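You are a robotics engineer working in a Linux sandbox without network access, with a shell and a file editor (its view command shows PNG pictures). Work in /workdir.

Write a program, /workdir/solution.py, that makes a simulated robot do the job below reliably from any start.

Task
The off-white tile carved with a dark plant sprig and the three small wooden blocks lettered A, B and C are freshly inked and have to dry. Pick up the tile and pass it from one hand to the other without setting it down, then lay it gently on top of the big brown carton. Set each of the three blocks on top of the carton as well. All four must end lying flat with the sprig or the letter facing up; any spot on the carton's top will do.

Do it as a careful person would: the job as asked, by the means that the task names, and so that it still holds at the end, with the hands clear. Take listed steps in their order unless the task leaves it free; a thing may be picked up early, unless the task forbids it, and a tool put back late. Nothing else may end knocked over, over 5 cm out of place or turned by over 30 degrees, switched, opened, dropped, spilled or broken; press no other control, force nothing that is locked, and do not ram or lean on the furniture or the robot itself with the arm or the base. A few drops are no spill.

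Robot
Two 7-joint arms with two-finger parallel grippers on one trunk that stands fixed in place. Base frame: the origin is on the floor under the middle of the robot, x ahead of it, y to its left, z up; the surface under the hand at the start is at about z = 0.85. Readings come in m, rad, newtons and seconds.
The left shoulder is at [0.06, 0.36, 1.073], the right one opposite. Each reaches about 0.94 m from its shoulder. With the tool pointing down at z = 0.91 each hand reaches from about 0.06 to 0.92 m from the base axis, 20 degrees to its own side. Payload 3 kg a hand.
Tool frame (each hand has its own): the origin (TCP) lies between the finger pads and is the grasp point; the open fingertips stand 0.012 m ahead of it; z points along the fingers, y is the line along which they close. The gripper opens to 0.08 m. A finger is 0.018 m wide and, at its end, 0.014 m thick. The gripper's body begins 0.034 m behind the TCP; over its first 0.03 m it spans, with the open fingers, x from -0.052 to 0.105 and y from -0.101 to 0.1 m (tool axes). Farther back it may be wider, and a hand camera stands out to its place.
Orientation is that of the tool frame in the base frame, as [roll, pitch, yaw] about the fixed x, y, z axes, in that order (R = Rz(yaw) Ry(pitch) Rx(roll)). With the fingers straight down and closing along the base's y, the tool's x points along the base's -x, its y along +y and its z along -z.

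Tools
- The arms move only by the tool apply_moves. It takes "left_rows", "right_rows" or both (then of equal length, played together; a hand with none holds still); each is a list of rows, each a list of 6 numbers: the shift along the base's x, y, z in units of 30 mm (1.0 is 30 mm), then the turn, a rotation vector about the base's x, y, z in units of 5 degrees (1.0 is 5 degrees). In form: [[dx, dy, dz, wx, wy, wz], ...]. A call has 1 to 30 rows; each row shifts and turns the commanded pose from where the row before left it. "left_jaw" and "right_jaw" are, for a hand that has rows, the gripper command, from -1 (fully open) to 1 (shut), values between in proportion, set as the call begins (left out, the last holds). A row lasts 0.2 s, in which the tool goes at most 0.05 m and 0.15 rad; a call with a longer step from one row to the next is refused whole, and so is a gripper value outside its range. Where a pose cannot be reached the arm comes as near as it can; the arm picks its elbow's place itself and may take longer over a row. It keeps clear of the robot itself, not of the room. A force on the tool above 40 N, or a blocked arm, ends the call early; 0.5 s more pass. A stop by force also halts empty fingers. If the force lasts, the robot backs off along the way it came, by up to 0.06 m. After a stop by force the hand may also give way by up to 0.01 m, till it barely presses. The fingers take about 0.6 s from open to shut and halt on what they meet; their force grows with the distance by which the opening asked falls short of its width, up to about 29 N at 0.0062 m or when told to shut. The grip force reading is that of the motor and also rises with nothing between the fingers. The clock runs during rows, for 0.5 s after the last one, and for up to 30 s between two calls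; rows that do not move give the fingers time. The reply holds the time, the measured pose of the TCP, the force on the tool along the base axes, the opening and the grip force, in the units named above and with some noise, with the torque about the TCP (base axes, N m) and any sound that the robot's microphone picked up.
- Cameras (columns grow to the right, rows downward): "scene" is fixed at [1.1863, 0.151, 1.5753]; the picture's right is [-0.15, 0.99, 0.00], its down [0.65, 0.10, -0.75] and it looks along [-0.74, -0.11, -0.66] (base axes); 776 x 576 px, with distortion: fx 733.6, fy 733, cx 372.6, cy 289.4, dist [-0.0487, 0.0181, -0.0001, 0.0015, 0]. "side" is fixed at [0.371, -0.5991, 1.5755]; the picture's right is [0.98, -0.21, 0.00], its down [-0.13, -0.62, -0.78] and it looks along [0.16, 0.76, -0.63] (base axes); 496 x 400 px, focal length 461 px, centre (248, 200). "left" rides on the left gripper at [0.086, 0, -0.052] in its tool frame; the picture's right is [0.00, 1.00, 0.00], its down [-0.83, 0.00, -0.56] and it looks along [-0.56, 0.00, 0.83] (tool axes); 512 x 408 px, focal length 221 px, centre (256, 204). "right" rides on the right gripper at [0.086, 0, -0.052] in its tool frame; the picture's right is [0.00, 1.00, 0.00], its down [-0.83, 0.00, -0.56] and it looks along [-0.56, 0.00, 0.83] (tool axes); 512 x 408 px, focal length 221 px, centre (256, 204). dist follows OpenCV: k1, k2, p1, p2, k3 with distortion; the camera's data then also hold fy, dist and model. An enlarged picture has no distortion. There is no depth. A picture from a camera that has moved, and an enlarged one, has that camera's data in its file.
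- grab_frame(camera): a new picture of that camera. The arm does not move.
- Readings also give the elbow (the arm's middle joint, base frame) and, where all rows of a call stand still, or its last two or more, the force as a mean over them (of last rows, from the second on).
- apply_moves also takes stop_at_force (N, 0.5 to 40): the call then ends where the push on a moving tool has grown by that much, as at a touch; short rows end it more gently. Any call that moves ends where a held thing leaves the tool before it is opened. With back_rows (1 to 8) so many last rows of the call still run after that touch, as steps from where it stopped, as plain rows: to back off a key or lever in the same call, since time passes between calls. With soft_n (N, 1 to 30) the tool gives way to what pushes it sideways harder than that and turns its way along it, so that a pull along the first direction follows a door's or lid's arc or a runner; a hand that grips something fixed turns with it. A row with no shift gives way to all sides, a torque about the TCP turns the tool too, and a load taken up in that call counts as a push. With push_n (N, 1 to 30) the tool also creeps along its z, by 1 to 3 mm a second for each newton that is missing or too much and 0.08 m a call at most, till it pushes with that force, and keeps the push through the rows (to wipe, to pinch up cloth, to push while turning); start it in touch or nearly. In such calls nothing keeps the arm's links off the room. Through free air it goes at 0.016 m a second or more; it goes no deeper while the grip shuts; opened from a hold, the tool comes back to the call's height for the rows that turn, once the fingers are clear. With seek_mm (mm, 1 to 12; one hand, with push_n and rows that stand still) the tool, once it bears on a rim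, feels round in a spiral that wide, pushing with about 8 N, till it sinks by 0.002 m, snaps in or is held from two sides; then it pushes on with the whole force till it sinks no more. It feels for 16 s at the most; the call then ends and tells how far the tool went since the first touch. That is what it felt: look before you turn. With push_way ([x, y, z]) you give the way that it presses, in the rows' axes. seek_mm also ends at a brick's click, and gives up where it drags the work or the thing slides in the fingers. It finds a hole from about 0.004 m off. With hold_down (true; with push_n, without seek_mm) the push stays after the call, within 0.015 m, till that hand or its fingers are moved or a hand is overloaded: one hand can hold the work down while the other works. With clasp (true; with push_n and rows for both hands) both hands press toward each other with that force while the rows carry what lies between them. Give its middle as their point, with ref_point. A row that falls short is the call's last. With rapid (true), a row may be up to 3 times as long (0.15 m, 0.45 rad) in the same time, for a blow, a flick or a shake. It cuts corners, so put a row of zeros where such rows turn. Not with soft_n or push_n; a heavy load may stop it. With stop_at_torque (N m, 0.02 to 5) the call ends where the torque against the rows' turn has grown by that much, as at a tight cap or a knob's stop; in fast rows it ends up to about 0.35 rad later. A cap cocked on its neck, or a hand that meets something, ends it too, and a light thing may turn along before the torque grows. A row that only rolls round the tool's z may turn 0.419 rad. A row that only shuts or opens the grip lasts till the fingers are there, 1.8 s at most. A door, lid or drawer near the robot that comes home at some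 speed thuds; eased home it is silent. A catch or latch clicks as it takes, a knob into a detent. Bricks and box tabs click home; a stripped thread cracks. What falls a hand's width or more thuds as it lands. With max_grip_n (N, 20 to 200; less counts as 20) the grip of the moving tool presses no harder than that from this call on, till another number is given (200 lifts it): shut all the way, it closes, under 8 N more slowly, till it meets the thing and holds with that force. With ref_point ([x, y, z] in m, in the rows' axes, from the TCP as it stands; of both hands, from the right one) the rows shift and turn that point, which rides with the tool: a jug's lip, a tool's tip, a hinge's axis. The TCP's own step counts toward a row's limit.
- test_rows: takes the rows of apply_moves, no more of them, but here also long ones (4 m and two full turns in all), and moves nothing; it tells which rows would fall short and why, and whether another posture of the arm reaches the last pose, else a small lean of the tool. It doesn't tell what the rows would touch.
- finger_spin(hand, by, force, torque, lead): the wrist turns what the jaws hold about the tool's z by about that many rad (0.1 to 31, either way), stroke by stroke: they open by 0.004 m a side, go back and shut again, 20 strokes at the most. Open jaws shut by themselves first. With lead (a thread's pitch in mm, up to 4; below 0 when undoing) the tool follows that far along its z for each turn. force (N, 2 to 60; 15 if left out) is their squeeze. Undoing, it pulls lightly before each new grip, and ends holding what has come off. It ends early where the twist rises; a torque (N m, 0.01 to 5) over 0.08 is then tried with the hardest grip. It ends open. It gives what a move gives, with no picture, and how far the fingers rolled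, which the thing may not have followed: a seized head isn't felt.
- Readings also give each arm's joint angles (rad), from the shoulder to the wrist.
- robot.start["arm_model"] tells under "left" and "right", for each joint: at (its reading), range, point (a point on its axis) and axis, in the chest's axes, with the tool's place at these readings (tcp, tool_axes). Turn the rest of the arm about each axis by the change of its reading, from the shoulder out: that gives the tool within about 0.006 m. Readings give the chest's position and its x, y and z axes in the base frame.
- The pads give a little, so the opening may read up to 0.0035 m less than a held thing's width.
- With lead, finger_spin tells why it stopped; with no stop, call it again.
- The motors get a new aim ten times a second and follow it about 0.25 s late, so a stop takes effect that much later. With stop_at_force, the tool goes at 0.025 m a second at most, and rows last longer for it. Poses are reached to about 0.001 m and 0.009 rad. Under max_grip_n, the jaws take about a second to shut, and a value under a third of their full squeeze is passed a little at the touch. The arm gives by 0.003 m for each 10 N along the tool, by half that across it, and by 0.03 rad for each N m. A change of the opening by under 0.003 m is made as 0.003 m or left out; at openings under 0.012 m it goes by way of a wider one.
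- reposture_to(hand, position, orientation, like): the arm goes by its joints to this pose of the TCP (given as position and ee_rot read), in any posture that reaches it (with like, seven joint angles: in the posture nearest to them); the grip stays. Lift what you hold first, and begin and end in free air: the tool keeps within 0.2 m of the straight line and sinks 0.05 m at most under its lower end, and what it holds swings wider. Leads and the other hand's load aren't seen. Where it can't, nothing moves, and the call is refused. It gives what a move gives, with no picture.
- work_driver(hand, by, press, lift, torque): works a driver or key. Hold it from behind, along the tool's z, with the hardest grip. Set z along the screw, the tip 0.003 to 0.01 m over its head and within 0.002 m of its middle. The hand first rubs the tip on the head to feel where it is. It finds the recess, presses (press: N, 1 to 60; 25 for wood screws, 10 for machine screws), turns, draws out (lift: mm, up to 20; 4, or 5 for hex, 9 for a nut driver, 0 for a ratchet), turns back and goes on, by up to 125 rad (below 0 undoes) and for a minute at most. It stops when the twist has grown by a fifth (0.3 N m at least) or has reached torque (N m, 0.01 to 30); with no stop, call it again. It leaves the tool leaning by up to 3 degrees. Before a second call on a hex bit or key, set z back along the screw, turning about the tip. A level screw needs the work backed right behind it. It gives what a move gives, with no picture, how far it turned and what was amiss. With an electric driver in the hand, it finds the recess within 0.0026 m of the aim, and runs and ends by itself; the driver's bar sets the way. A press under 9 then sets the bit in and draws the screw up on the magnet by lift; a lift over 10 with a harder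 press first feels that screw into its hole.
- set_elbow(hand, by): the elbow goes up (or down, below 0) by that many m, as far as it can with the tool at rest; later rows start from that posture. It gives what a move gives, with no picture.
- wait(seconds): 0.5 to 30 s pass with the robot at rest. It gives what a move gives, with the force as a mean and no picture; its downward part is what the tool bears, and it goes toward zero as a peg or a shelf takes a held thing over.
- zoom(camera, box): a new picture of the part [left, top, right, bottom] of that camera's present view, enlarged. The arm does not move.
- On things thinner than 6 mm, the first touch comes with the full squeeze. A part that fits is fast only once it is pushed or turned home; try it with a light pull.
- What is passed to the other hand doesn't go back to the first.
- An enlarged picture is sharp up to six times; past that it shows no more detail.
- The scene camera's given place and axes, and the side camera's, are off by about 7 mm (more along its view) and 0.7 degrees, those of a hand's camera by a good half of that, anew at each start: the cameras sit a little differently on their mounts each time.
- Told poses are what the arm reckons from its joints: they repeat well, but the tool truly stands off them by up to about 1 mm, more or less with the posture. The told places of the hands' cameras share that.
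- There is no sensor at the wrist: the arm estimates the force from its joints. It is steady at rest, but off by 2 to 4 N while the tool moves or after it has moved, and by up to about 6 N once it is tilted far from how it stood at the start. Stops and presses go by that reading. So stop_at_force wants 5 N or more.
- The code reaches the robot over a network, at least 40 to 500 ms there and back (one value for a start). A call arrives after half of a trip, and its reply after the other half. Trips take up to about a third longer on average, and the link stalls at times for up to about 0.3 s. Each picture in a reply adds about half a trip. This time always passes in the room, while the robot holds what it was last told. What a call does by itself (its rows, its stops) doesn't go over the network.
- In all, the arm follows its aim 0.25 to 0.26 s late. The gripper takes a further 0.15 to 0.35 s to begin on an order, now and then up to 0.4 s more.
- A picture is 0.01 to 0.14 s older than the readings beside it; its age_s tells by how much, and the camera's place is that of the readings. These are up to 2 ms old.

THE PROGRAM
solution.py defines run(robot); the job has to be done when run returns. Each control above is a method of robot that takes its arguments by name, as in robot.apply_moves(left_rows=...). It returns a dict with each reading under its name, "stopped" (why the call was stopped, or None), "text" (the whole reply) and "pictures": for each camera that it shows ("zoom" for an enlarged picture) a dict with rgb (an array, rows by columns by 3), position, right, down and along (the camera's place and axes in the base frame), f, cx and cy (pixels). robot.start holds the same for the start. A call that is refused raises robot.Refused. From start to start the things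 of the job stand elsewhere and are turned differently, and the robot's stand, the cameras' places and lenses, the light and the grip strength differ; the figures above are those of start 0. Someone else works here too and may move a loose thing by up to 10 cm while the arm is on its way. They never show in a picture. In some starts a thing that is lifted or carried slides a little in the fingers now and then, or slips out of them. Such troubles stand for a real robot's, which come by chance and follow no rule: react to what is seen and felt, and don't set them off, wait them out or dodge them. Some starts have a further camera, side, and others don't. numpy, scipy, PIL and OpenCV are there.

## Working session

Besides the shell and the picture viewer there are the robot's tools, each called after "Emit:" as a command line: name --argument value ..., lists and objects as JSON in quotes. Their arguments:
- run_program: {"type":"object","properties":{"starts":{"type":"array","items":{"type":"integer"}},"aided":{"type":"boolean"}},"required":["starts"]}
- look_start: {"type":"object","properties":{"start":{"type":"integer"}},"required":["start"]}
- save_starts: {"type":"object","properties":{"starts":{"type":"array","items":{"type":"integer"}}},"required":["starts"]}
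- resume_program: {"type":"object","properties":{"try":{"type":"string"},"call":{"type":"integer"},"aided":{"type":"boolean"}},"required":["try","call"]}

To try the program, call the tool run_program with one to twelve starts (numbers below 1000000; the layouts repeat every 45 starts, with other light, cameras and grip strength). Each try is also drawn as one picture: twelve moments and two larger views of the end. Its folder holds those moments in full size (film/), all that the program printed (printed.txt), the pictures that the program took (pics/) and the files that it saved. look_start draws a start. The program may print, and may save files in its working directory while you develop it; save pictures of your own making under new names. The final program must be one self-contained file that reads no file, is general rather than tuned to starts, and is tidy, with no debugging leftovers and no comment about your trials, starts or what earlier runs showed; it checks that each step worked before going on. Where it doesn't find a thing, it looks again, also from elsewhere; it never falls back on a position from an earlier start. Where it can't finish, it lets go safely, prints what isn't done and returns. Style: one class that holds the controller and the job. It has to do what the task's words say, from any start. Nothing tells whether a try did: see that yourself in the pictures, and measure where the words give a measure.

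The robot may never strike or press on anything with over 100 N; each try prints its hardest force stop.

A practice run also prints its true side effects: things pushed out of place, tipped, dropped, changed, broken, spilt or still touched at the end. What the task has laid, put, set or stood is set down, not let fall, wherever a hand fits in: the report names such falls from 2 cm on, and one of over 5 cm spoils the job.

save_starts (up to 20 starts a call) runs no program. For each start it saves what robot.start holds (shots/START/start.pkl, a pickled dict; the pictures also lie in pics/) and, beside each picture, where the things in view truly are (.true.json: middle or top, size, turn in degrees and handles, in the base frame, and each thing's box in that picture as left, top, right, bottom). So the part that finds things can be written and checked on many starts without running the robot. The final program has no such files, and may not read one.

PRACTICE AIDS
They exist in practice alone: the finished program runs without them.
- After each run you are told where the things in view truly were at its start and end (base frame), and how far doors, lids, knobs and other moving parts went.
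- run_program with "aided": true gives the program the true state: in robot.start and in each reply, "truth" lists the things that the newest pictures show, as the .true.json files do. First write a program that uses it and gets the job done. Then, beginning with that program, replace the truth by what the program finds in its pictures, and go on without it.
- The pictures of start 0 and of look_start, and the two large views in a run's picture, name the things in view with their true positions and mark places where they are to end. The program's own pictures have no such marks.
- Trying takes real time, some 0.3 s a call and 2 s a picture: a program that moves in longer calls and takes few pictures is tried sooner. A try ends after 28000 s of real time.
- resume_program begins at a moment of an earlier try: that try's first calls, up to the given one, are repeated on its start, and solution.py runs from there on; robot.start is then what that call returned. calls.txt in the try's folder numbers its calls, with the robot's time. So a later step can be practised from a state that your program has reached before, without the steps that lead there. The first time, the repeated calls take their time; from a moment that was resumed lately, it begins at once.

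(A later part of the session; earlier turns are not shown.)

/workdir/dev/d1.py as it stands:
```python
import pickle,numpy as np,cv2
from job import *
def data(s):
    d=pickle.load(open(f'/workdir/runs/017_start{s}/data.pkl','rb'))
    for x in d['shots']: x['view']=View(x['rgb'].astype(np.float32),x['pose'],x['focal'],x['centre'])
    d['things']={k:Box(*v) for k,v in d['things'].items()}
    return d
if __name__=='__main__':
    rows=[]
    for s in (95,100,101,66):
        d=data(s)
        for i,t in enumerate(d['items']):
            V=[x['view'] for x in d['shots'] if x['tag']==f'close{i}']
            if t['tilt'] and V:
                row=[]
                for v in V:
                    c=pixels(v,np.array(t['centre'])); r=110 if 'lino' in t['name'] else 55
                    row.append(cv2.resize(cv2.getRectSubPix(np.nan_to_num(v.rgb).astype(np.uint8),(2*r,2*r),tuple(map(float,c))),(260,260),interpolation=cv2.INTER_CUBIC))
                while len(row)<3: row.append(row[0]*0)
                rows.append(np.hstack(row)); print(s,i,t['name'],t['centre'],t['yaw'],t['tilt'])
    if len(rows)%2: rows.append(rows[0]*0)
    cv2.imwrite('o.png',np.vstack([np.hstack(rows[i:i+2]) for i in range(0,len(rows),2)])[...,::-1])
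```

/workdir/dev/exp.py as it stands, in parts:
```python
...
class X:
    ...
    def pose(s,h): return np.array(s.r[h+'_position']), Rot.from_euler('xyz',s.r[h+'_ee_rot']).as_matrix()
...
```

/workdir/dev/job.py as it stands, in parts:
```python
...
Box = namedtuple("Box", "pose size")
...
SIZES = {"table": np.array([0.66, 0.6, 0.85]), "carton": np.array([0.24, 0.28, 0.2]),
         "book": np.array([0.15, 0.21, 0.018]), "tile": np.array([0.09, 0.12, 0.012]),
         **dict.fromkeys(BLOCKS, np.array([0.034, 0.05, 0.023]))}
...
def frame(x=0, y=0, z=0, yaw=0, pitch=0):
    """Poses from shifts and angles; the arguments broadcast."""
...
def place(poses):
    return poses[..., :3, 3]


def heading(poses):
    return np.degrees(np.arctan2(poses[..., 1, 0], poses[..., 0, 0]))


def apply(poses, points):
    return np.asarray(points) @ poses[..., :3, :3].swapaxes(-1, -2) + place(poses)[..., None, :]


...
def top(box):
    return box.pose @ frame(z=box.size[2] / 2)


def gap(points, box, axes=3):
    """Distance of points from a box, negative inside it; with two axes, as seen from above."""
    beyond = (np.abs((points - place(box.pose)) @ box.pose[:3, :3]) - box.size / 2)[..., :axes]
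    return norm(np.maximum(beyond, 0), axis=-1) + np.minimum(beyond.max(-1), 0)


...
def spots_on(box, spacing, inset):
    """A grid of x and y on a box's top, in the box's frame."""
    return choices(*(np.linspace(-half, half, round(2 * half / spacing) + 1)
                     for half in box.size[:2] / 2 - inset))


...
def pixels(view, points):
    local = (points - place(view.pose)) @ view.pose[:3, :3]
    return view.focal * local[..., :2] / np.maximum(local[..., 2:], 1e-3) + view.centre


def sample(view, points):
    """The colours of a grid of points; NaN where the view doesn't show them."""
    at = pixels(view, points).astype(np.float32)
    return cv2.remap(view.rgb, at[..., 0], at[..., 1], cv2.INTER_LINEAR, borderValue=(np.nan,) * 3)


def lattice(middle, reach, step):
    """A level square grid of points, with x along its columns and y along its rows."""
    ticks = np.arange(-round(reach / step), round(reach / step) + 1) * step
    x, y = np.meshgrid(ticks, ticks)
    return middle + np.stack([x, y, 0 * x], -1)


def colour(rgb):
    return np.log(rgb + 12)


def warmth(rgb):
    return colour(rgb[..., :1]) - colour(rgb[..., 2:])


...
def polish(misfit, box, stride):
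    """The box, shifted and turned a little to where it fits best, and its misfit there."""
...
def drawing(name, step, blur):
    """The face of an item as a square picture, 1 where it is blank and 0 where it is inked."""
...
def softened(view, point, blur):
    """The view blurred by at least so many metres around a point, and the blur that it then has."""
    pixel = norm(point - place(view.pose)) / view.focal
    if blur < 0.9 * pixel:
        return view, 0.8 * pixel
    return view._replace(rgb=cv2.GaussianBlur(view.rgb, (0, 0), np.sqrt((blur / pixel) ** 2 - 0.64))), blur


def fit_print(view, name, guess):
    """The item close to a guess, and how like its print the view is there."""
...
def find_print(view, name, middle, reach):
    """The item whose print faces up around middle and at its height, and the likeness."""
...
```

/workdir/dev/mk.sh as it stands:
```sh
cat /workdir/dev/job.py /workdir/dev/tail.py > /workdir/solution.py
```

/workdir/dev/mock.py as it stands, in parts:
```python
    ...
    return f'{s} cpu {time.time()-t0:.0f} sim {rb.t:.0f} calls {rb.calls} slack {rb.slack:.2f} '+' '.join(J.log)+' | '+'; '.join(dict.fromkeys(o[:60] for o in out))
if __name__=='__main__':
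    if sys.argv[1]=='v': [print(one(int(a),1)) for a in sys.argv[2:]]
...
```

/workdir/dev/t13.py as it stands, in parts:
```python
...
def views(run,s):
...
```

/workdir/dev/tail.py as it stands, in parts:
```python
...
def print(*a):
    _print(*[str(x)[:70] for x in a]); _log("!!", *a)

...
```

```bash
cd /workdir && sh dev/mk.sh && cd dev && N=10 python mock.py v 36 | cut -c1-220
```

```text
no safe way for the left hand ['P63/40', 'P31/40', 'P31/40', 'P'] [ 0.519 -0.43   0.166  2.874  0.108  0.695 -1.001] [ 0.076 -0.415  0.023  1.723  0.01   1.833 -0.162]
left 1/7 {'ok': 60}
left 2/7 {'ok': 60}
left 3/7 {'ok': 60}
left 4/7 {'ok': 60}
left 5/7 {'ok': 51, 'q4': 7, 'q2': 2}
left 6/7 {'q4': 51}
left 0/7 {'ok': 60}
left 1/7 {'ok': 60}
left 2/7 {'ok': 60}
left 3/7 {'fixed11:6': 60}
36 cpu 7 sim 49 calls 18 slack 0.10 P63/40 P31/40 P31/40 P | 
```

Emit:
run_program --starts '[0,62,66,91]' --aided true

```text
start 0: the program ran to its end; ended at 243 s after 119 calls; force stops 0; side effects: none; picture: runs/018_start0/film.png
truly, at the start (base frame, m): lino block middle [0.42, 0.078, 0.856], turned -144.0 degrees; stock carton middle [0.731, -0.126, 0.95], turned 94.0 degrees; type block middle [0.615, 0.217, 0.862], turned 10.0 degrees; type block middle [0.606, 0.325, 0.862], turned -59.0 degrees; type block middle [0.462, 0.301, 0.862], turned -128.0 degrees; etching paper middle [0.61, -0.11, 0.85], its own corners [[0.535, -0.205, 0.85], [0.685, -0.205, 0.85], [0.685, -0.015, 0.85], [0.535, -0.015, 0.85]], 100% lying open; edition book middle [0.4, -0.13, 0.859], turned 0.0 degrees; etching paper middle [0.42, -0.11, 0.85], its own corners [[0.345, -0.205, 0.85], [0.495, -0.205, 0.85], [0.495, -0.015, 0.85], [0.345, -0.015, 0.85]], 100%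 lying open
truly, at the end (base frame, m): lino block middle [0.686, -0.096, 1.056], turned -149.0 degrees; stock carton middle [0.731, -0.126, 0.95], turned 94.0 degrees; type block middle [0.8, -0.17, 1.062], turned -29.0 degrees; type block middle [0.758, -0.051, 1.062], turned 0.0 degrees; type block middle [0.643, -0.208, 1.062], turned 60.0 degrees
truly, parts that move: paper table etching paper drawer slides from 0 (shut) to 381 (open) mm: 0 at the start, 0 to 0 on the way, 0 at the end; paper table blotters drawer slides from 0 (shut) to 381 (open) mm: 0 at the start, 0 to 0 on the way, 0 at the end; paper table white mounts drawer slides from 0 (shut) to 381 (open) mm: 0 at the start, 0 to 0 on the way, 0 at the end; paper table cream mounts drawer slides from 0 (shut) to 381 (open) mm: 0 at the start, 0 to 0 on the way, 0 at the end; easel ledge slides from 0 (shut) to 400 (open) mm: -0 at the start, -0 to -0 on the way, -0 at the end
Trouble: B slipped out of the left hand
All four lie on the carton.

start 62: the program ran to its end; ended at 220 s after 107 calls; force stops 0; side effects: type c tipped; type c was dropped, not set down; type block was let fall 5 cm into its place; picture: runs/018_start62/film.png
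truly, at the start (base frame, m): lino block middle [0.58, 0.177, 0.856], turned -47.0 degrees; stock carton middle [0.706, -0.298, 0.95], turned 141.0 degrees; type block middle [0.706, -0.04, 0.862], turned -168.0 degrees; type block middle [0.77, 0.218, 0.862], turned 105.0 degrees; type block middle [0.711, 0.151, 0.862], turned -41.0 degrees; etching paper middle [0.601, -0.191, 0.85], its own corners [[0.481, -0.205, 0.85], [0.587, -0.311, 0.85], [0.721, -0.177, 0.85], [0.615, -0.071, 0.85]], 100% lying open; etching paper middle [0.467, -0.057, 0.85], its own corners [[0.346, -0.071, 0.85], [0.453, -0.177, 0.85], [0.587, -0.042, 0.85], [0.481, 0.064, 0.85]], 100% lying open; edition book middle [0.438, -0.057, 0.859], turned -45.0 degrees
truly, at the end (base frame, m): lino block middle [0.704, -0.248, 1.056], turned 25.0 degrees; stock carton middle [0.706, -0.298, 0.95], turned 141.0 degrees; type block middle [0.706, -0.04, 0.862], turned -168.0 degrees; type block middle [0.77, 0.218, 0.862], turned 105.0 degrees; type block middle [0.714, 0.107, 0.867], turned 70.0 degrees
truly, parts that move: paper table etching paper drawer slides from 0 (shut) to 381 (open) mm: 0 at the start, 0 to 0 on the way, 0 at the end; paper table blotters drawer slides from 0 (shut) to 381 (open) mm: 0 at the start, 0 to 0 on the way, 0 at the end; paper table white mounts drawer slides from 0 (shut) to 381 (open) mm: 0 at the start, 0 to 0 on the way, 0 at the end
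Trouble: C slipped out of the right hand
Trouble: no safe way for the right hand
Trouble: no safe way for the right hand
Trouble: no safe way for the right hand
Not on the carton as asked: A, B, C

start 66: the program ran to its end; ended at 280 s after 132 calls; force stops 0; side effects: none; picture: runs/018_start66/film.png
truly, at the start (base frame, m): lino block middle [0.733, 0.172, 0.856], turned -39.0 degrees; stock carton middle [0.668, -0.296, 0.95], turned -143.0 degrees; type block middle [0.647, 0.084, 0.862], turned -131.0 degrees; type block middle [0.581, 0.007, 0.862], turned 131.0 degrees; type block middle [0.697, 0.321, 0.862], turned 50.0 degrees; etching paper middle [0.601, -0.191, 0.85], its own corners [[0.481, -0.205, 0.85], [0.587, -0.311, 0.85], [0.721, -0.176, 0.85], [0.615, -0.07, 0.85]], 100% lying open; etching paper middle [0.467, -0.056, 0.85], its own corners [[0.347, -0.071, 0.85], [0.453, -0.177, 0.85], [0.587, -0.042, 0.85], [0.481, 0.064, 0.85]], 100% lying open; edition book middle [0.438, -0.056, 0.859], turned -45.0 degrees
truly, at the end (base frame, m): lino block middle [0.668, -0.231, 1.056], turned 20.0 degrees; stock carton middle [0.668, -0.296, 0.95], turned -143.0 degrees; type block middle [0.55, -0.268, 1.062], turned -150.0 degrees; type block middle [0.666, -0.374, 1.062], turned 90.0 degrees; type block middle [0.761, -0.347, 1.062], turned 1.0 degrees
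truly, parts that move: paper table etching paper drawer slides from 0 (shut) to 381 (open) mm: 0 at the start, 0 to 0 on the way, 0 at the end; paper table blotters drawer slides from 0 (shut) to 381 (open) mm: 0 at the start, 0 to 0 on the way, 0 at the end; easel ledge slides from 0 (shut) to 400 (open) mm: -0 at the start, -0 to -0 on the way, -0 at the end; paper table white mounts drawer slides from 0 (shut) to 381 (open) mm: 0 at the start, 0 to 0 on the way, 0 at the end; paper table cream mounts drawer slides from 0 (shut) to 381 (open) mm: 0 at the start, 0 to 0 on the way, 0 at the end
Trouble: A doesn't show where it was
All four lie on the carton.

start 91: the program ran to its end; ended at 261 s after 128 calls; force stops 0; side effects: none; picture: runs/018_start91/film.png
truly, at the start (base frame, m): lino block middle [0.358, 0.237, 0.856], turned -173.0 degrees; stock carton middle [0.78, -0.166, 0.95], turned -94.0 degrees; type block middle [0.596, 0.009, 0.862], turned -96.0 degrees; type block middle [0.503, -0.021, 0.862], turned 86.0 degrees; type block middle [0.484, 0.089, 0.862], turned 72.0 degrees; etching paper middle [0.61, -0.16, 0.85], its own corners [[0.535, -0.255, 0.85], [0.685, -0.255, 0.85], [0.685, -0.065, 0.85], [0.535, -0.065, 0.85]], 100% lying open; edition book middle [0.4, -0.18, 0.859], turned 0.0 degrees; etching paper middle [0.42, -0.16, 0.85], its own corners [[0.345, -0.255, 0.85], [0.495, -0.255, 0.85], [0.495, -0.065, 0.85], [0.345, -0.065, 0.85]], 100% lying open
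truly, at the end (base frame, m): lino block middle [0.723, -0.126, 1.056], turned -168.0 degrees; stock carton middle [0.78, -0.166, 0.95], turned -93.0 degrees; type block middle [0.845, -0.158, 1.062], turned 0.0 degrees; type block middle [0.774, -0.243, 1.062], turned 91.0 degrees; type block middle [0.68, -0.236, 1.062], turned 30.0 degrees
truly, parts that move: paper table etching paper drawer slides from 0 (shut) to 381 (open) mm: 0 at the start, 0 to 0 on the way, 0 at the end; paper table blotters drawer slides from 0 (shut) to 381 (open) mm: 0 at the start, 0 to 0 on the way, 0 at the end; easel ledge slides from 0 (shut) to 400 (open) mm: -0 at the start, -0 to -0 on the way, -0 at the end; paper table white mounts drawer slides from 0 (shut) to 381 (open) mm: 0 at the start, 0 to 0 on the way, 0 at the end
Trouble: tile isn't where it should be
Trouble: tile isn't where it should be
All four lie on the carton.
```

```bash
cd /workdir && for s in 0 66 91; do echo == $s; head -32 runs/018_start$s/debug.txt | cut -c1-190; done; echo == 62; cut -c1-200 runs/018_start62/debug.txt | tail -32
```

```text
== 0
[0] survey []
    carton (0.7335,-0.1287,0.9500,-86.0); book (0.4010,-0.1318,0.8590,0.1); table (0.6194,0.0492,0.4250,0.2); tile (0.4166,0.0783,0.8560,-142.9); A (0.6124,0.2169,0.8615,9.6); B (0.6033,0.32
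  (call 13)
[18] pick_tile []
[18] push_tile []
    notice tile (0.4192,0.0786,0.8560,-143.5) d=3 L=0.93; A unseen; B unseen; C unseen
    left {'stop_at_force': 10} open=None -> w=0.0750 at [0.3477 0.0577 0.8651] F=[0.7 0.2 0.4] stop=
    notice tile (0.3019,0.0695,0.8560,-142.5) d=3 L=0.94
  (call 20)
[36] pick_tile []
    notice tile (0.3019,0.0695,0.8560,-142.5) d=0 L=0.90; A (0.6124,0.2169,0.8615,9.6) d=0 L=0.92; B (0.6033,0.3253,0.8615,-59.4) d=0 L=0.94; C (0.4593,0.3011,0.8615,-129.5) d=0 L=0.93
    right {'stop_at_force': 10} open=None -> w=0.0440 at [0.2617 0.061  0.8566] F=[-3.8  6.  -0.5] stop=
    right {} open=0 -> w=0.0118 at [0.2616 0.061  0.8565] F=[-3.7  6.  -0.6] stop=
  (call 27)
[55] hand_over []
[58] locate ['left', 'tile']
    notice tile unseen
    notice tile (0.4184,-0.0507,1.1200,-169.2) d=1 L=0.88
    left {'stop_at_force': 10} open=None -> w=0.0440 at [0.4334 0.0023 1.1204] F=[ 0.9 -2.3  0.4] stop=
    left {} open=0 -> w=0.0118 at [0.4334 0.0023 1.1207] F=[ 1.  -2.1  1.9] stop=
    right {} open=0.044 -> w=0.0438 at [ 0.3791 -0.0402  1.1206] F=[-4.9  6.5 -0.3] stop=
  (call 39)
[78] lay_tile []
    carton (0.7324,-0.1263,0.9500,-85.8)
    carton (0.7325,-0.1263,0.9500,-85.6)
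    notice tile (0.6585,-0.0463,1.0960,-149.0) d=2 L=0.83
    left {'stop_at_force': 6} open=None -> w=0.0118 at [0.6487 0.0079 1.0565] F=[ 4.2 -3.9  0.9] stop=stopped in row 9 (left hand): the force on the tool changed by as much
    left {} open=0.044 -> w=0.0438 at [0.6483 0.0077 1.0557] F=[ 3.7 -3.8 -0.3] stop=
    notice tile (0.6552,-0.0475,1.0560,-148.9) d=0 L=0.94
  (call 49)
[95] push_tile_in []
    left {} open=0 -> w=0.0000 at [0.6463 0.0491 1.0555] F=[ 2.7 -4.1 -1.1] stop=
== 66
[0] survey []
    carton (0.6672,-0.2986,0.9500,36.4); book (0.4400,-0.0550,0.8590,-45.0); table (0.7260,-0.0808,0.4250,-44.8); tile (0.7337,0.1720,0.8560,-38.1); A (0.6483,0.0853,0.8615,-131.9); B (0.582
  (call 13)
[21] pick_tile []
[21] push_tile []
    notice tile (0.7333,0.1708,0.8560,-38.0) d=1 L=0.89; A unseen; B unseen; C unseen
    left {'stop_at_force': 10} open=None -> w=0.0751 at [0.661  0.2303 0.865 ] F=[-0.3 -0.7  0.9] stop=
    notice tile (0.6152,0.2197,0.8560,-38.6) d=2 L=0.89
  (call 20)
[38] pick_tile []
[38] push_tile []
    notice tile (0.6156,0.2195,0.8560,-38.5) d=0 L=0.89; A unseen; B unseen; C (0.6995,0.3227,0.8615,49.3) d=1 L=0.97
    left {'stop_at_force': 10} open=None -> w=0.0751 at [0.5629 0.1632 0.865 ] F=[-0.7  0.4 -0.9] stop=
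    notice tile (0.5171,0.1530,0.8560,-37.5) d=2 L=0.90
  (call 28)
[54] pick_tile []
    notice tile (0.5171,0.1530,0.8560,-37.5) d=0 L=0.94; A (0.6483,0.0853,0.8615,-131.9) d=0 L=0.97; B (0.5824,0.0081,0.8615,130.6) d=0 L=0.94; C (0.6995,0.3227,0.8615,49.3) d=0 L=0.95
    right {'stop_at_force': 10} open=None -> w=0.0440 at [0.4906 0.1779 0.8561] F=[-0.4 -0.6 -1.1] stop=
    right {} open=0 -> w=0.0116 at [0.4904 0.178  0.8561] F=[-0.2 -0.7 -0.8] stop=
  (call 34)
[70] hand_over []
[76] locate ['left', 'tile']
    notice tile unseen
    notice tile (0.4770,0.0305,1.1200,4.9) d=1 L=0.86
    left {'stop_at_force': 10} open=None -> w=0.0440 at [0.4716 0.0809 1.12  ] F=[3.3 0.2 2.8] stop=
    left {} open=0 -> w=0.0116 at [0.4716 0.081  1.1205] F=[3.  0.5 4.4] stop=
    right {} open=0.044 -> w=0.0437 at [0.4404 0.0306 1.1204] F=[ 1.6 -2.5  0.5] stop=
  (call 46)
[96] lay_tile []
    carton (0.6698,-0.2975,0.9500,35.6)
    carton (0.6698,-0.2975,0.9500,35.6)
    notice tile (0.6424,-0.1789,1.0960,20.1) d=3 L=0.94
== 91
[0] survey []
    carton (0.7807,-0.1692,0.9500,86.1); book (0.3988,-0.1800,0.8590,0.1); table (0.6193,0.0014,0.4250,0.3); tile (0.3548,0.2389,0.8560,-171.0); A (0.5940,0.0099,0.8615,-95.6); B (0.5011,-0.
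  (call 13)
[18] pick_tile []
[18] push_tile []
    notice tile (0.3579,0.2372,0.8560,-171.8) d=4 L=0.87; A unseen; B unseen; C unseen
    left {'stop_at_force': 10} open=None -> w=0.0750 at [0.3285 0.0601 0.8642] F=[-2.5 -1.8  0.2] stop=
    notice tile (0.3046,0.0216,0.8560,-169.7) d=2 L=0.93
  (call 20)
[42] pick_tile []
    notice tile (0.3046,0.0216,0.8560,-169.7) d=0 L=0.92; A (0.5940,0.0099,0.8615,-95.6) d=0 L=0.97; B (0.5011,-0.0201,0.8615,85.2) d=0 L=0.96; C (0.4814,0.0892,0.8615,71.0) d=0 L=0.94
    right {'stop_at_force': 10} open=None -> w=0.0441 at [0.268  0.0214 0.8568] F=[-0.8  1.1  1.9] stop=
    right {} open=0 -> w=0.0117 at [0.2679 0.0215 0.8566] F=[-0.9  1.2  1.8] stop=
  (call 26)
[57] hand_over []
[61] locate ['left', 'tile']
    notice tile unseen
    notice tile unseen
    notice tile unseen
!! Trouble: tile isn't where it should be
  (call 33)
[70] hand_over []
[71] locate ['left', 'tile']
    notice tile unseen
    notice tile unseen
    notice tile unseen
!! Trouble: tile isn't where it should be
  (call 41)
[81] hand_over []
[83] locate ['left', 'tile']
    notice tile unseen
    notice tile (0.4146,-0.0482,1.1200,174.7) d=2 L=0.87
== 62
    right {'stop_at_force': 10} open=None -> w=0.0559 at [0.7112 0.1512 0.8665] F=[-1.4 -0.2  0.5] stop=
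    right {} open=0 -> w=0.0338 at [0.7116 0.1508 0.8669] F=[-1.9 -1.   0.4] stop=
    SLIP 56 right [0.711 0.151 0.946] [-3.14  0.26 -2.3 ] stopped in row 5 (ri of 5 [0 0 0 0 0 0]
!! Trouble: C slipped out of the right hand
[122] survey []
    TRUE tilted type block [0.714, 0.107, 0.867] 70.0 90
    TRUE tilted type block [0.714, 0.107, 0.867] 70.0 90
    TRUE tilted type block [0.714, 0.107, 0.867] 70.0 90
    TRUE tilted type block [0.714, 0.107, 0.867] 70.0 90
    TRUE tilted type block [0.714, 0.107, 0.867] 70.0 90
    TRUE tilted type block [0.714, 0.107, 0.867] 70.0 90
    TRUE tilted type block [0.714, 0.107, 0.867] 70.0 90
!! Trouble: no safe way for the right hand
[155] survey []
    TRUE tilted type block [0.714, 0.107, 0.867] 70.0 90
    TRUE tilted type block [0.714, 0.107, 0.867] 70.0 90
    TRUE tilted type block [0.714, 0.107, 0.867] 70.0 90
    TRUE tilted type block [0.714, 0.107, 0.867] 70.0 90
    TRUE tilted type block [0.714, 0.107, 0.867] 70.0 90
    TRUE tilted type block [0.714, 0.107, 0.867] 70.0 90
    TRUE tilted type block [0.714, 0.107, 0.867] 70.0 90
!! Trouble: no safe way for the right hand
[187] survey []
    TRUE tilted type block [0.714, 0.107, 0.867] 70.0 90
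    TRUE tilted type block [0.714, 0.107, 0.867] 70.0 90
    TRUE tilted type block [0.714, 0.107, 0.867] 70.0 90
    TRUE tilted type block [0.714, 0.107, 0.867] 70.0 90
    TRUE tilted type block [0.714, 0.107, 0.867] 70.0 90
    TRUE tilted type block [0.714, 0.107, 0.867] 70.0 90
    TRUE tilted type block [0.714, 0.107, 0.867] 70.0 90
!! Trouble: no safe way for the right hand
!! Not on the carton as asked: A, B, C
```

```bash
cd /workdir/dev && cat > t22.py <<'E'
from d1 import *
rows=[]
for s in (95,100,101,66,70):
    d=data(s); print(s,[(t['name'][:4],t['centre'],t['yaw'],t['tilt']) for t in d['items']])
    V=[x['view'] for x in d['shots'] if x['tag']=='survey']
    tb=d['things']['table']
    if s in (95,101,66):
        g=apply(top(tb),lattice(np.array([0,0,0.02]),0.34,0.002))
        row=[np.nan_to_num(sample(V[i],g)).astype(np.uint8) for i in (0,2,3)]
        for i in (2,3):
            w=warmth(sample(V[i],g))[...,0]; w=np.nan_to_num(w-np.nanmedian(w)); row.append(np.repeat((128+300*w).clip(0,255).astype(np.uint8)[...,None],3,2))
        rows.append(np.hstack(row))
cv2.imwrite('o.png',np.vstack(rows)[...,::-1])
E
python t22.py
```

```text
95 [('lino', [0.384, 0.186, 0.856], -138.0, 180), ('type', [0.422, 0.334, 0.867], 105.0, 90), ('type', [0.426, 0.26, 0.862], -97.0, 0), ('type', [0.598, 0.214, 0.862], -22.0, 0)]
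100 [('lino', [0.373, 0.067, 0.856], 85.0, 0), ('type', [0.389, 0.153, 0.862], -41.0, 0), ('type', [0.599, 0.011, 0.862], 57.0, 180), ('type', [0.444, 0.238, 0.862], -165.0, 0)]
101 [('lino', [0.414, 0.159, 0.856], -97.0, 180), ('type', [0.631, 0.529, 0.017], 21.0, 90), ('type', [0.609, -0.06, 0.862], -169.0, 180), ('type', [0.8, 0.275, 0.012], -34.0, 180)]
66 [('lino', [0.596, 0.176, 0.856], -94.0, 0), ('type', [0.742, 0.001, 0.862], -132.0, 180), ('type', [0.727, 0.188, 0.862], 141.0, 0), ('type', [0.684, 0.325, 0.862], 30.0, 0)]
70 []
```

View /workdir/dev/o.png

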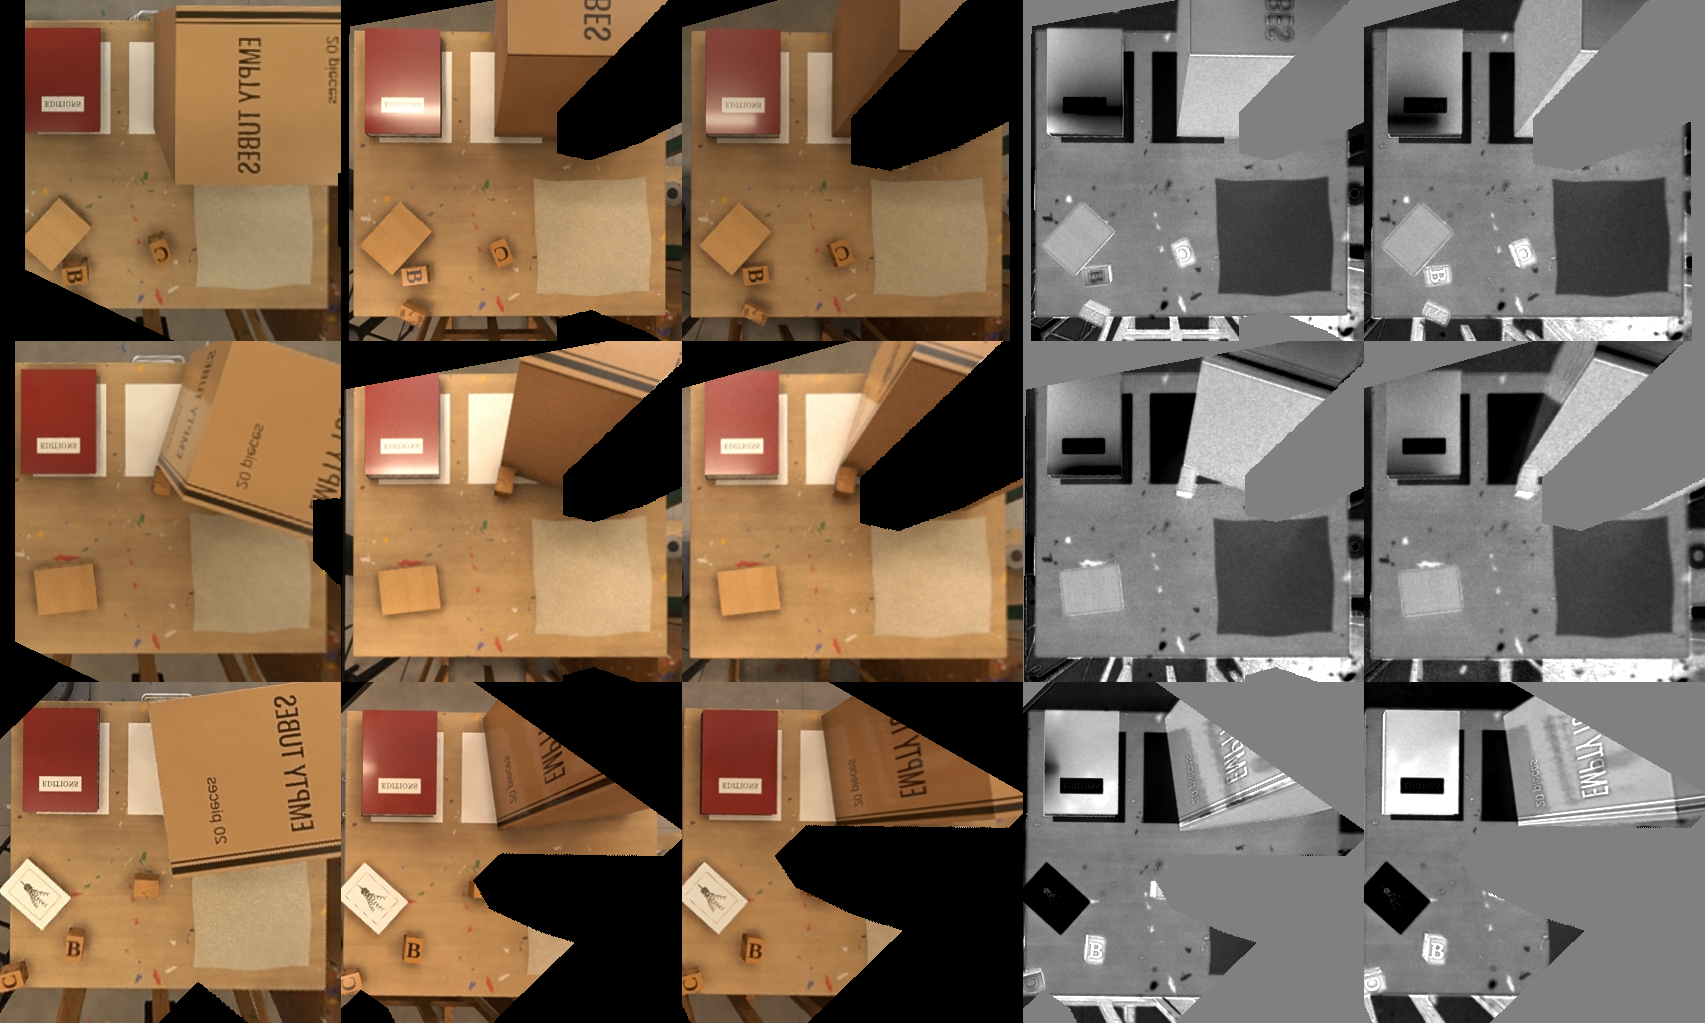

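```bash
cd /workdir/dev && ls ../runs/018_start91/pics | head -30 | tr '\n' ' '; python - <<'E'
import glob,cv2,numpy as np
fs=[f for f in sorted(glob.glob('/workdir/runs/018_start91/pics/*left.png')) if 27<int(f.split('/')[-1][:3])<50]
fs+=[f for f in sorted(glob.glob('/workdir/runs/018_start0/pics/*left.png')) if 27<int(f.split('/')[-1][:3])<36]
ims=[]
for f in fs[:10]:
    im=cv2.imread(f)[20:340,96:416].copy(); cv2.putText(im,f[-21:-9],(4,18),0,0.5,(0,255,255),1); ims.append(im)
while len(ims)%5: ims.append(ims[0]*0)
cv2.imwrite('o.png',np.vstack([np.hstack(ims[i:i+5]) for i in range(0,len(ims),5)]))
E
```

```text
000_left.json 000_left.png 000_right.json 000_right.png 000_scene.json 000_scene.png 000_side.json 000_side.png 003_right.json 003_right.png 006_right.json 006_right.png 008_left.json 008_left.png 010_left.json 010_left.png 013_left.json 013_left.png 016_left.json 016_left.png 019_left.json 019_left.png 026_left.json 026_left.png 031_left.json 031_left.png 039_left.json 039_left.png 041_left.json 041_left.png 
```

View /workdir/dev/o.png

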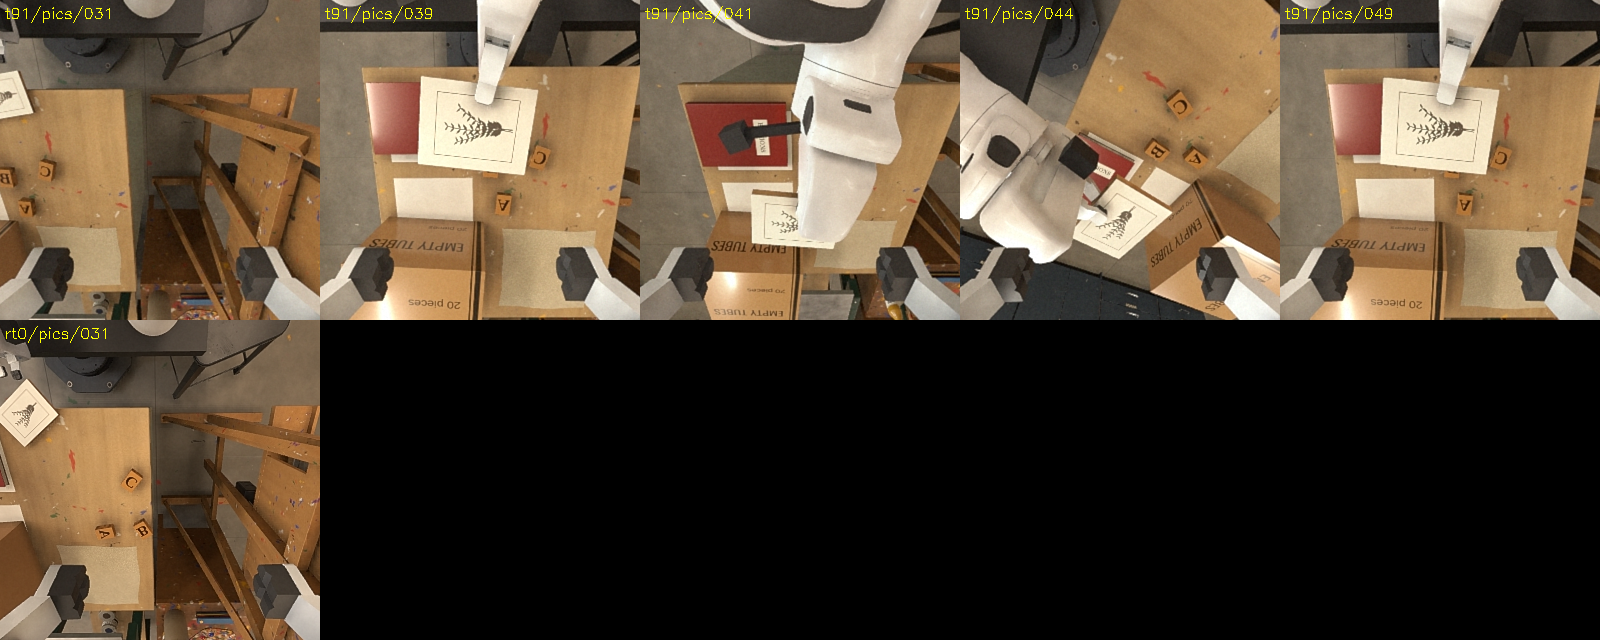

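```bash
cd /workdir/dev && cat > t23.py <<'E'
from t13 import *
get=views('/workdir/runs/018_start91',91)
for n in ('039_left','044_left','049_left'):
    v=get(n); b,l=find_print(v,'tile',np.array([0.4146,-0.0482,1.126]),0.12)
    print(n,np.round(place(v.pose),3),np.round(place(b.pose),4),round(heading(b.pose),1),round(l,2))
    for z in (-0.006,-0.003,0,0.003,0.006):
        print('  ',z,round(fit_print(v,'tile',Box(frame(z=z)@b.pose,b.size))[1],2),end='')
    print()
    if n=='039_left':
        step=0.0025; vv,blur=softened(v,place(b.pose),0.85*step); face=drawing('tile',step,blur)
        g=lattice(0,len(face)//2*step,step)+[0,0,0.006]
        im=sample(vv,apply(b.pose,g))[...,1]
        cv2.imwrite('o.png',cv2.resize(np.hstack([im,face*255]),None,fx=8,fy=8,interpolation=cv2.INTER_NEAREST))
E
python t23.py; sed -n 28,52p ../runs/018_start91/calls.txt | cut -c1-60
```

```text
039_left [ 0.411 -0.049  1.37 ] [ 0.4126 -0.0516  1.12  ] 174.3 0.78
   -0.006 0.78   -0.003 0.78   0 0.78   0.003 0.77   0.006 0.77
044_left [0.307 0.14  1.341] [ 0.4997 -0.0857  1.12  ] -180.0 0.63
   -0.006 0.64   -0.003 0.64   0 0.63   0.003 0.62   0.006 0.6
049_left [ 0.412 -0.05   1.372] [ 0.4124 -0.0519  1.12  ] 174.0 0.76
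   -0.006 0.76   -0.003 0.76   0 0.76   0.003 0.75   0.006 0.74
28 64.2 s apply_moves
29 64.2 s grab_frame
30 66.7 s apply_moves
31 66.8 s grab_frame
32 69.8 s apply_moves
33 69.9 s grab_frame
34 71.4 s apply_moves
35 74.7 s apply_moves
36 75.6 s apply_moves
37 75.7 s grab_frame
38 78.0 s apply_moves
39 78.0 s grab_frame
40 81.0 s apply_moves
41 81.1 s grab_frame
42 82.6 s apply_moves
43 85.9 s apply_moves
44 85.9 s grab_frame
45 88.1 s apply_moves
46 88.2 s grab_frame
47 91.6 s apply_moves
48 94.8 s apply_moves
49 96.5 s apply_moves
50 97.6 s apply_moves
51 99.2 s apply_moves
52 100.0 s apply_moves[ WARN:0@1.508] global loadsave.cpp:1063 imwrite_ Unsupported depth image for selected encoder is fallbacked to CV_8U.
```

View /workdir/dev/o.png

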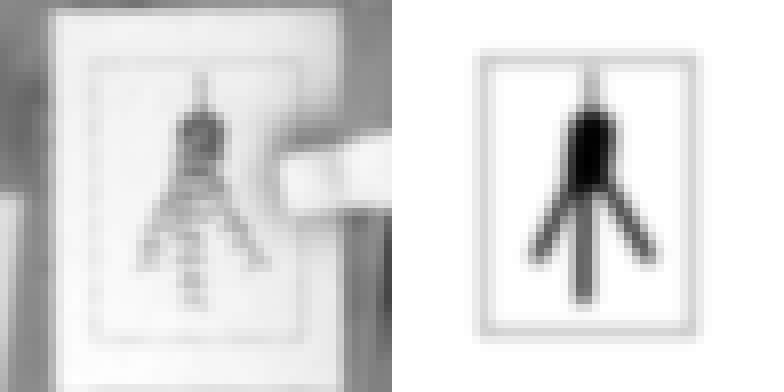

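```bash
cd /workdir/dev && cat > plain.py <<'E'
from job import *
import time
FACES = frame(yaw=np.array([0, 0, 0, 0, 90, 90]), pitch=np.array([0, 90, 180, -90, 90, -90]))

def upright(box):
    turn = FACES[np.argmax((box.pose @ FACES)[:, 2, 2])]
    return Box(box.pose @ turn, np.abs(box.size @ turn[:3, :3]))

def hidden(points, lens, box):
    sight = points + np.linspace(0.03, 0.6, 20).reshape(-1, *[1] * points.ndim) * (lens - points)
    return gap(sight, box).min(0) < 0.003

SIGNS = np.array([np.roll((0, a, b), axis) for axis in range(3) for a in (-1, 1) for b in (-1, 1)])
def outline_fits(views, poses, size, blocker, tau=0.15, px=1.2):
    along = (SIGNS == 0) * np.array([-0.7, -0.35, 0, 0.35, 0.7])[:, None, None]
    points = ((SIGNS + along) * size / 2).reshape(-1, 3)
    total, weight = 0, 0
    for view in views:
        at = pixels(view, apply(poses, points)).reshape(len(poses), 5, 12, 2).astype(np.float32)
        run = at[:, -1] - at[:, 0]
        length = norm(run, axis=-1)
        across = (run[..., ::-1] * np.float32([px, -px]) / (length[..., None] + 1e-6))[:, None]
        image = colour(view.rgb)
        one, two = (cv2.remap(image, (at + way * across).reshape(len(poses), -1, 2), None, cv2.INTER_LINEAR, borderValue=(np.nan,) * 3) for way in (1, -1))
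        contrast = norm((one - two).reshape(len(poses), 5, 12, 3).mean(1), axis=-1)
        lens = place(inv(poses) @ view.pose)
        shown = (lens[:, None] * SIGNS > size / 2).any(-1) & np.isfinite(contrast) & ~hidden(place(poses), place(view.pose), blocker)[:, None]
        total = total + (np.nan_to_num(contrast / (contrast + tau)) * length * shown).sum(1)
        weight = weight + (length * shown).sum(1)
    return total / (weight + 20)

def find_outline(views, size, spots, blocker):
    """spots: points on the support"""
    best = (0, None)
    for turn in FACES[[0, 1, 4]][:1 if size[0] > 0.05 else 3]:
        sz = np.abs(size @ turn[:3, :3])
        for yaw in range(0, 180, 12):
            poses = frame(*(spots + [0, 0, sz[2] / 2]).T, yaw)
            fits = outline_fits(views, poses, sz, blocker)
            if fits.max() > best[0]: best = fits.max(), Box(poses[fits.argmax()], sz)
    box, m = polish(lambda b: -outline_fits(views, b.pose[None], b.size, blocker)[0], best[1], 0.003)
    return box, -m
if __name__=='__main__':
    from d1 import data
    np.set_printoptions(precision=3,suppress=True,linewidth=200)
    for s in (95,100,101,66):
        d=data(s); tb=d['things']['table']; ca=d['things']['carton']
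        V=[x['view'] for x in d['shots'] if x['tag']=='survey']
        spots=place(top(tb)@frame(*spots_on(tb,0.004,0)))
        pts=spots+[0,0,0.015]
        W=np.array([np.where(hidden(pts,place(v.pose),ca),np.nan,warmth(sample(v,pts[None]))[0,:,0]) for v in V])
        W-=np.nanmedian(W,axis=1,keepdims=True)
        w=np.nanmedian(W,0)
        cand=(w>0.05)&(gap(pts,ca)>0.01)&(gap(pts,d['things']['book'],2)>0)
        print('==',s,cand.sum(),len(cand))
        far=np.all([norm(spots[:,:2]-t['centre'][:2],axis=1)>(0.11 if 'lino' in t['name'] else 0.05) for t in d['items']],0)
        for size in (SIZES['A'],SIZES['tile']):
            t0=time.time(); b,f=find_outline(V,size,spots[cand&far],ca); print('false',size,place(b.pose),round(f,2),round(time.time()-t0,1))
            C=[x['view'] for x in d['shots'] if x['tag'].startswith('close')]
        for i,t in enumerate(d['items']):
            c=np.array(t['centre'])
            if c[2]<0.8: continue
            size=SIZES['tile' if 'lino' in t['name'] else 'A']
            near=norm(spots[:,:2]-c[:2],axis=1)<0.03
            out=f"{t['name'][:4]} tilt {t['tilt']} yaw {t['yaw']} w {w[norm(spots[:,:2]-c[:2],axis=1).argmin()]:.2f}"
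            C=[x['view'] for x in d['shots'] if x['tag']==f'close{i}']
            for vs,sp in ((V,near&cand),(C[:2],near),(C[:1],near)):
                if not sp.any() or not vs: out+=' none'; continue
                b,f=find_outline(vs,size,spots[sp],ca); out+=f" | {f:.2f} d={(place(b.pose)-c)*1000} {heading(b.pose):.0f}".replace('  ',' ')
            print(out)
E
python plain.py 2>&1 | grep -v -i warn | sed -E 's/([0-9])\.[0-9]{2,3}([] ])/\1\2/g' >/dev/null; python -W ignore - <<'E'
import numpy as np,runpy
s=open('/workdir/dev/plain.py').read().replace("{(place(b.pose)-c)*1000}","{np.rint((place(b.pose)-c)*1000).astype(int)}")
open('/workdir/dev/plain.py','w').write(s)
E
python -W ignore plain.py
```

```text
== 95 2283 25066
false [0.034 0.05  0.023] [0.945 0.319 0.875] 0.6 2.4
false [0.09  0.12  0.012] [0.947 0.34  0.856] 0.6 1.0
lino tilt 180 yaw -138.0 w 0.16 | 0.75 d=[-5 0 0] 43 | 0.76 d=[-2 0 0] 42 | 0.79 d=[-2 0 0] 42
type tilt 90 yaw 105.0 w 0.34 | 0.65 d=[-5 0 0] 116 | 0.67 d=[-2 0 0] 116 | 0.61 d=[3 3 0] 119
type tilt 0 yaw -97.0 w 0.41 | 0.66 d=[-14  0 -1] 87 | 0.66 d=[-15  2 -1] 82 | 0.69 d=[-15  1 -1] 83
type tilt 0 yaw -22.0 w 0.34 | 0.64 d=[-5 -1 -1] 158 | 0.68 d=[-2 0 -1] 158 | 0.64 d=[-1 -1 5] 158
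== 100 2452 25066
false [0.034 0.05  0.023] [0.927 0.298 0.875] 0.55 3.2
false [0.09  0.12  0.012] [0.952 0.256 0.856] 0.58 1.4
lino tilt 0 yaw 85.0 w -0.33 none | 0.86 d=[0 0 0] 85 | 0.85 d=[0 0 0] 85
type tilt 0 yaw -41.0 w 0.39 | 0.69 d=[ 0 1 -1] 138 | 0.65 d=[-18 -23 -1] 107 | 0.67 d=[-18 -23 -1] 109
type tilt 180 yaw 57.0 w 0.29 | 0.67 d=[-1 0 -1] 57 | 0.65 d=[ 0 -1 -1] 58 | 0.69 d=[-1 0 -1] 57
type tilt 0 yaw -165.0 w 0.26 | 0.69 d=[ 0 0 -1] 14 | 0.68 d=[ 0 0 -1] 14 | 0.65 d=[ 3 0 13] 105
== 101 2135 25066
false [0.034 0.05  0.023] [0.749 0.309 0.875] 0.52 1.9
false [0.09  0.12  0.012] [0.954 0.272 0.856] 0.54 0.7
lino tilt 180 yaw -97.0 w 0.16 | 0.60 d=[0 3 0] 83 | 0.75 d=[0 1 0] 83 | 0.74 d=[0 1 0] 83
type tilt 180 yaw -169.0 w 0.33 | 0.68 d=[-1 3 -1] 12 | 0.70 d=[-1 0 -1] 13 | 0.63 d=[-1 0 -1] 15
== 66 1557 25066
false [0.034 0.05  0.023] [0.925 0.138 0.875] 0.64 2.0
false [0.09  0.12  0.012] [ 0.75  -0.125  0.856] 0.68 0.9
lino tilt 0 yaw -94.0 w -0.40 none | 0.82 d=[1 0 0] 87 | 0.85 d=[1 1 0] 87
type tilt 180 yaw -132.0 w 0.34 | 0.59 d=[ 1 -3 0] 44 | 0.66 d=[ 1 -1 0] 49 | 0.63 d=[ 2 -1 0] 50
type tilt 0 yaw 141.0 w 0.48 | 0.67 d=[0 2 0] 144 | 0.57 d=[-6 -9 0] 143 | 0.66 d=[-5 -2 13] 141
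type tilt 0 yaw 30.0 w 0.38 | 0.65 d=[2 4 0] 35 | 0.60 d=[-3 -1 5] 36 | 0.68 d=[11 2 5] 108
```

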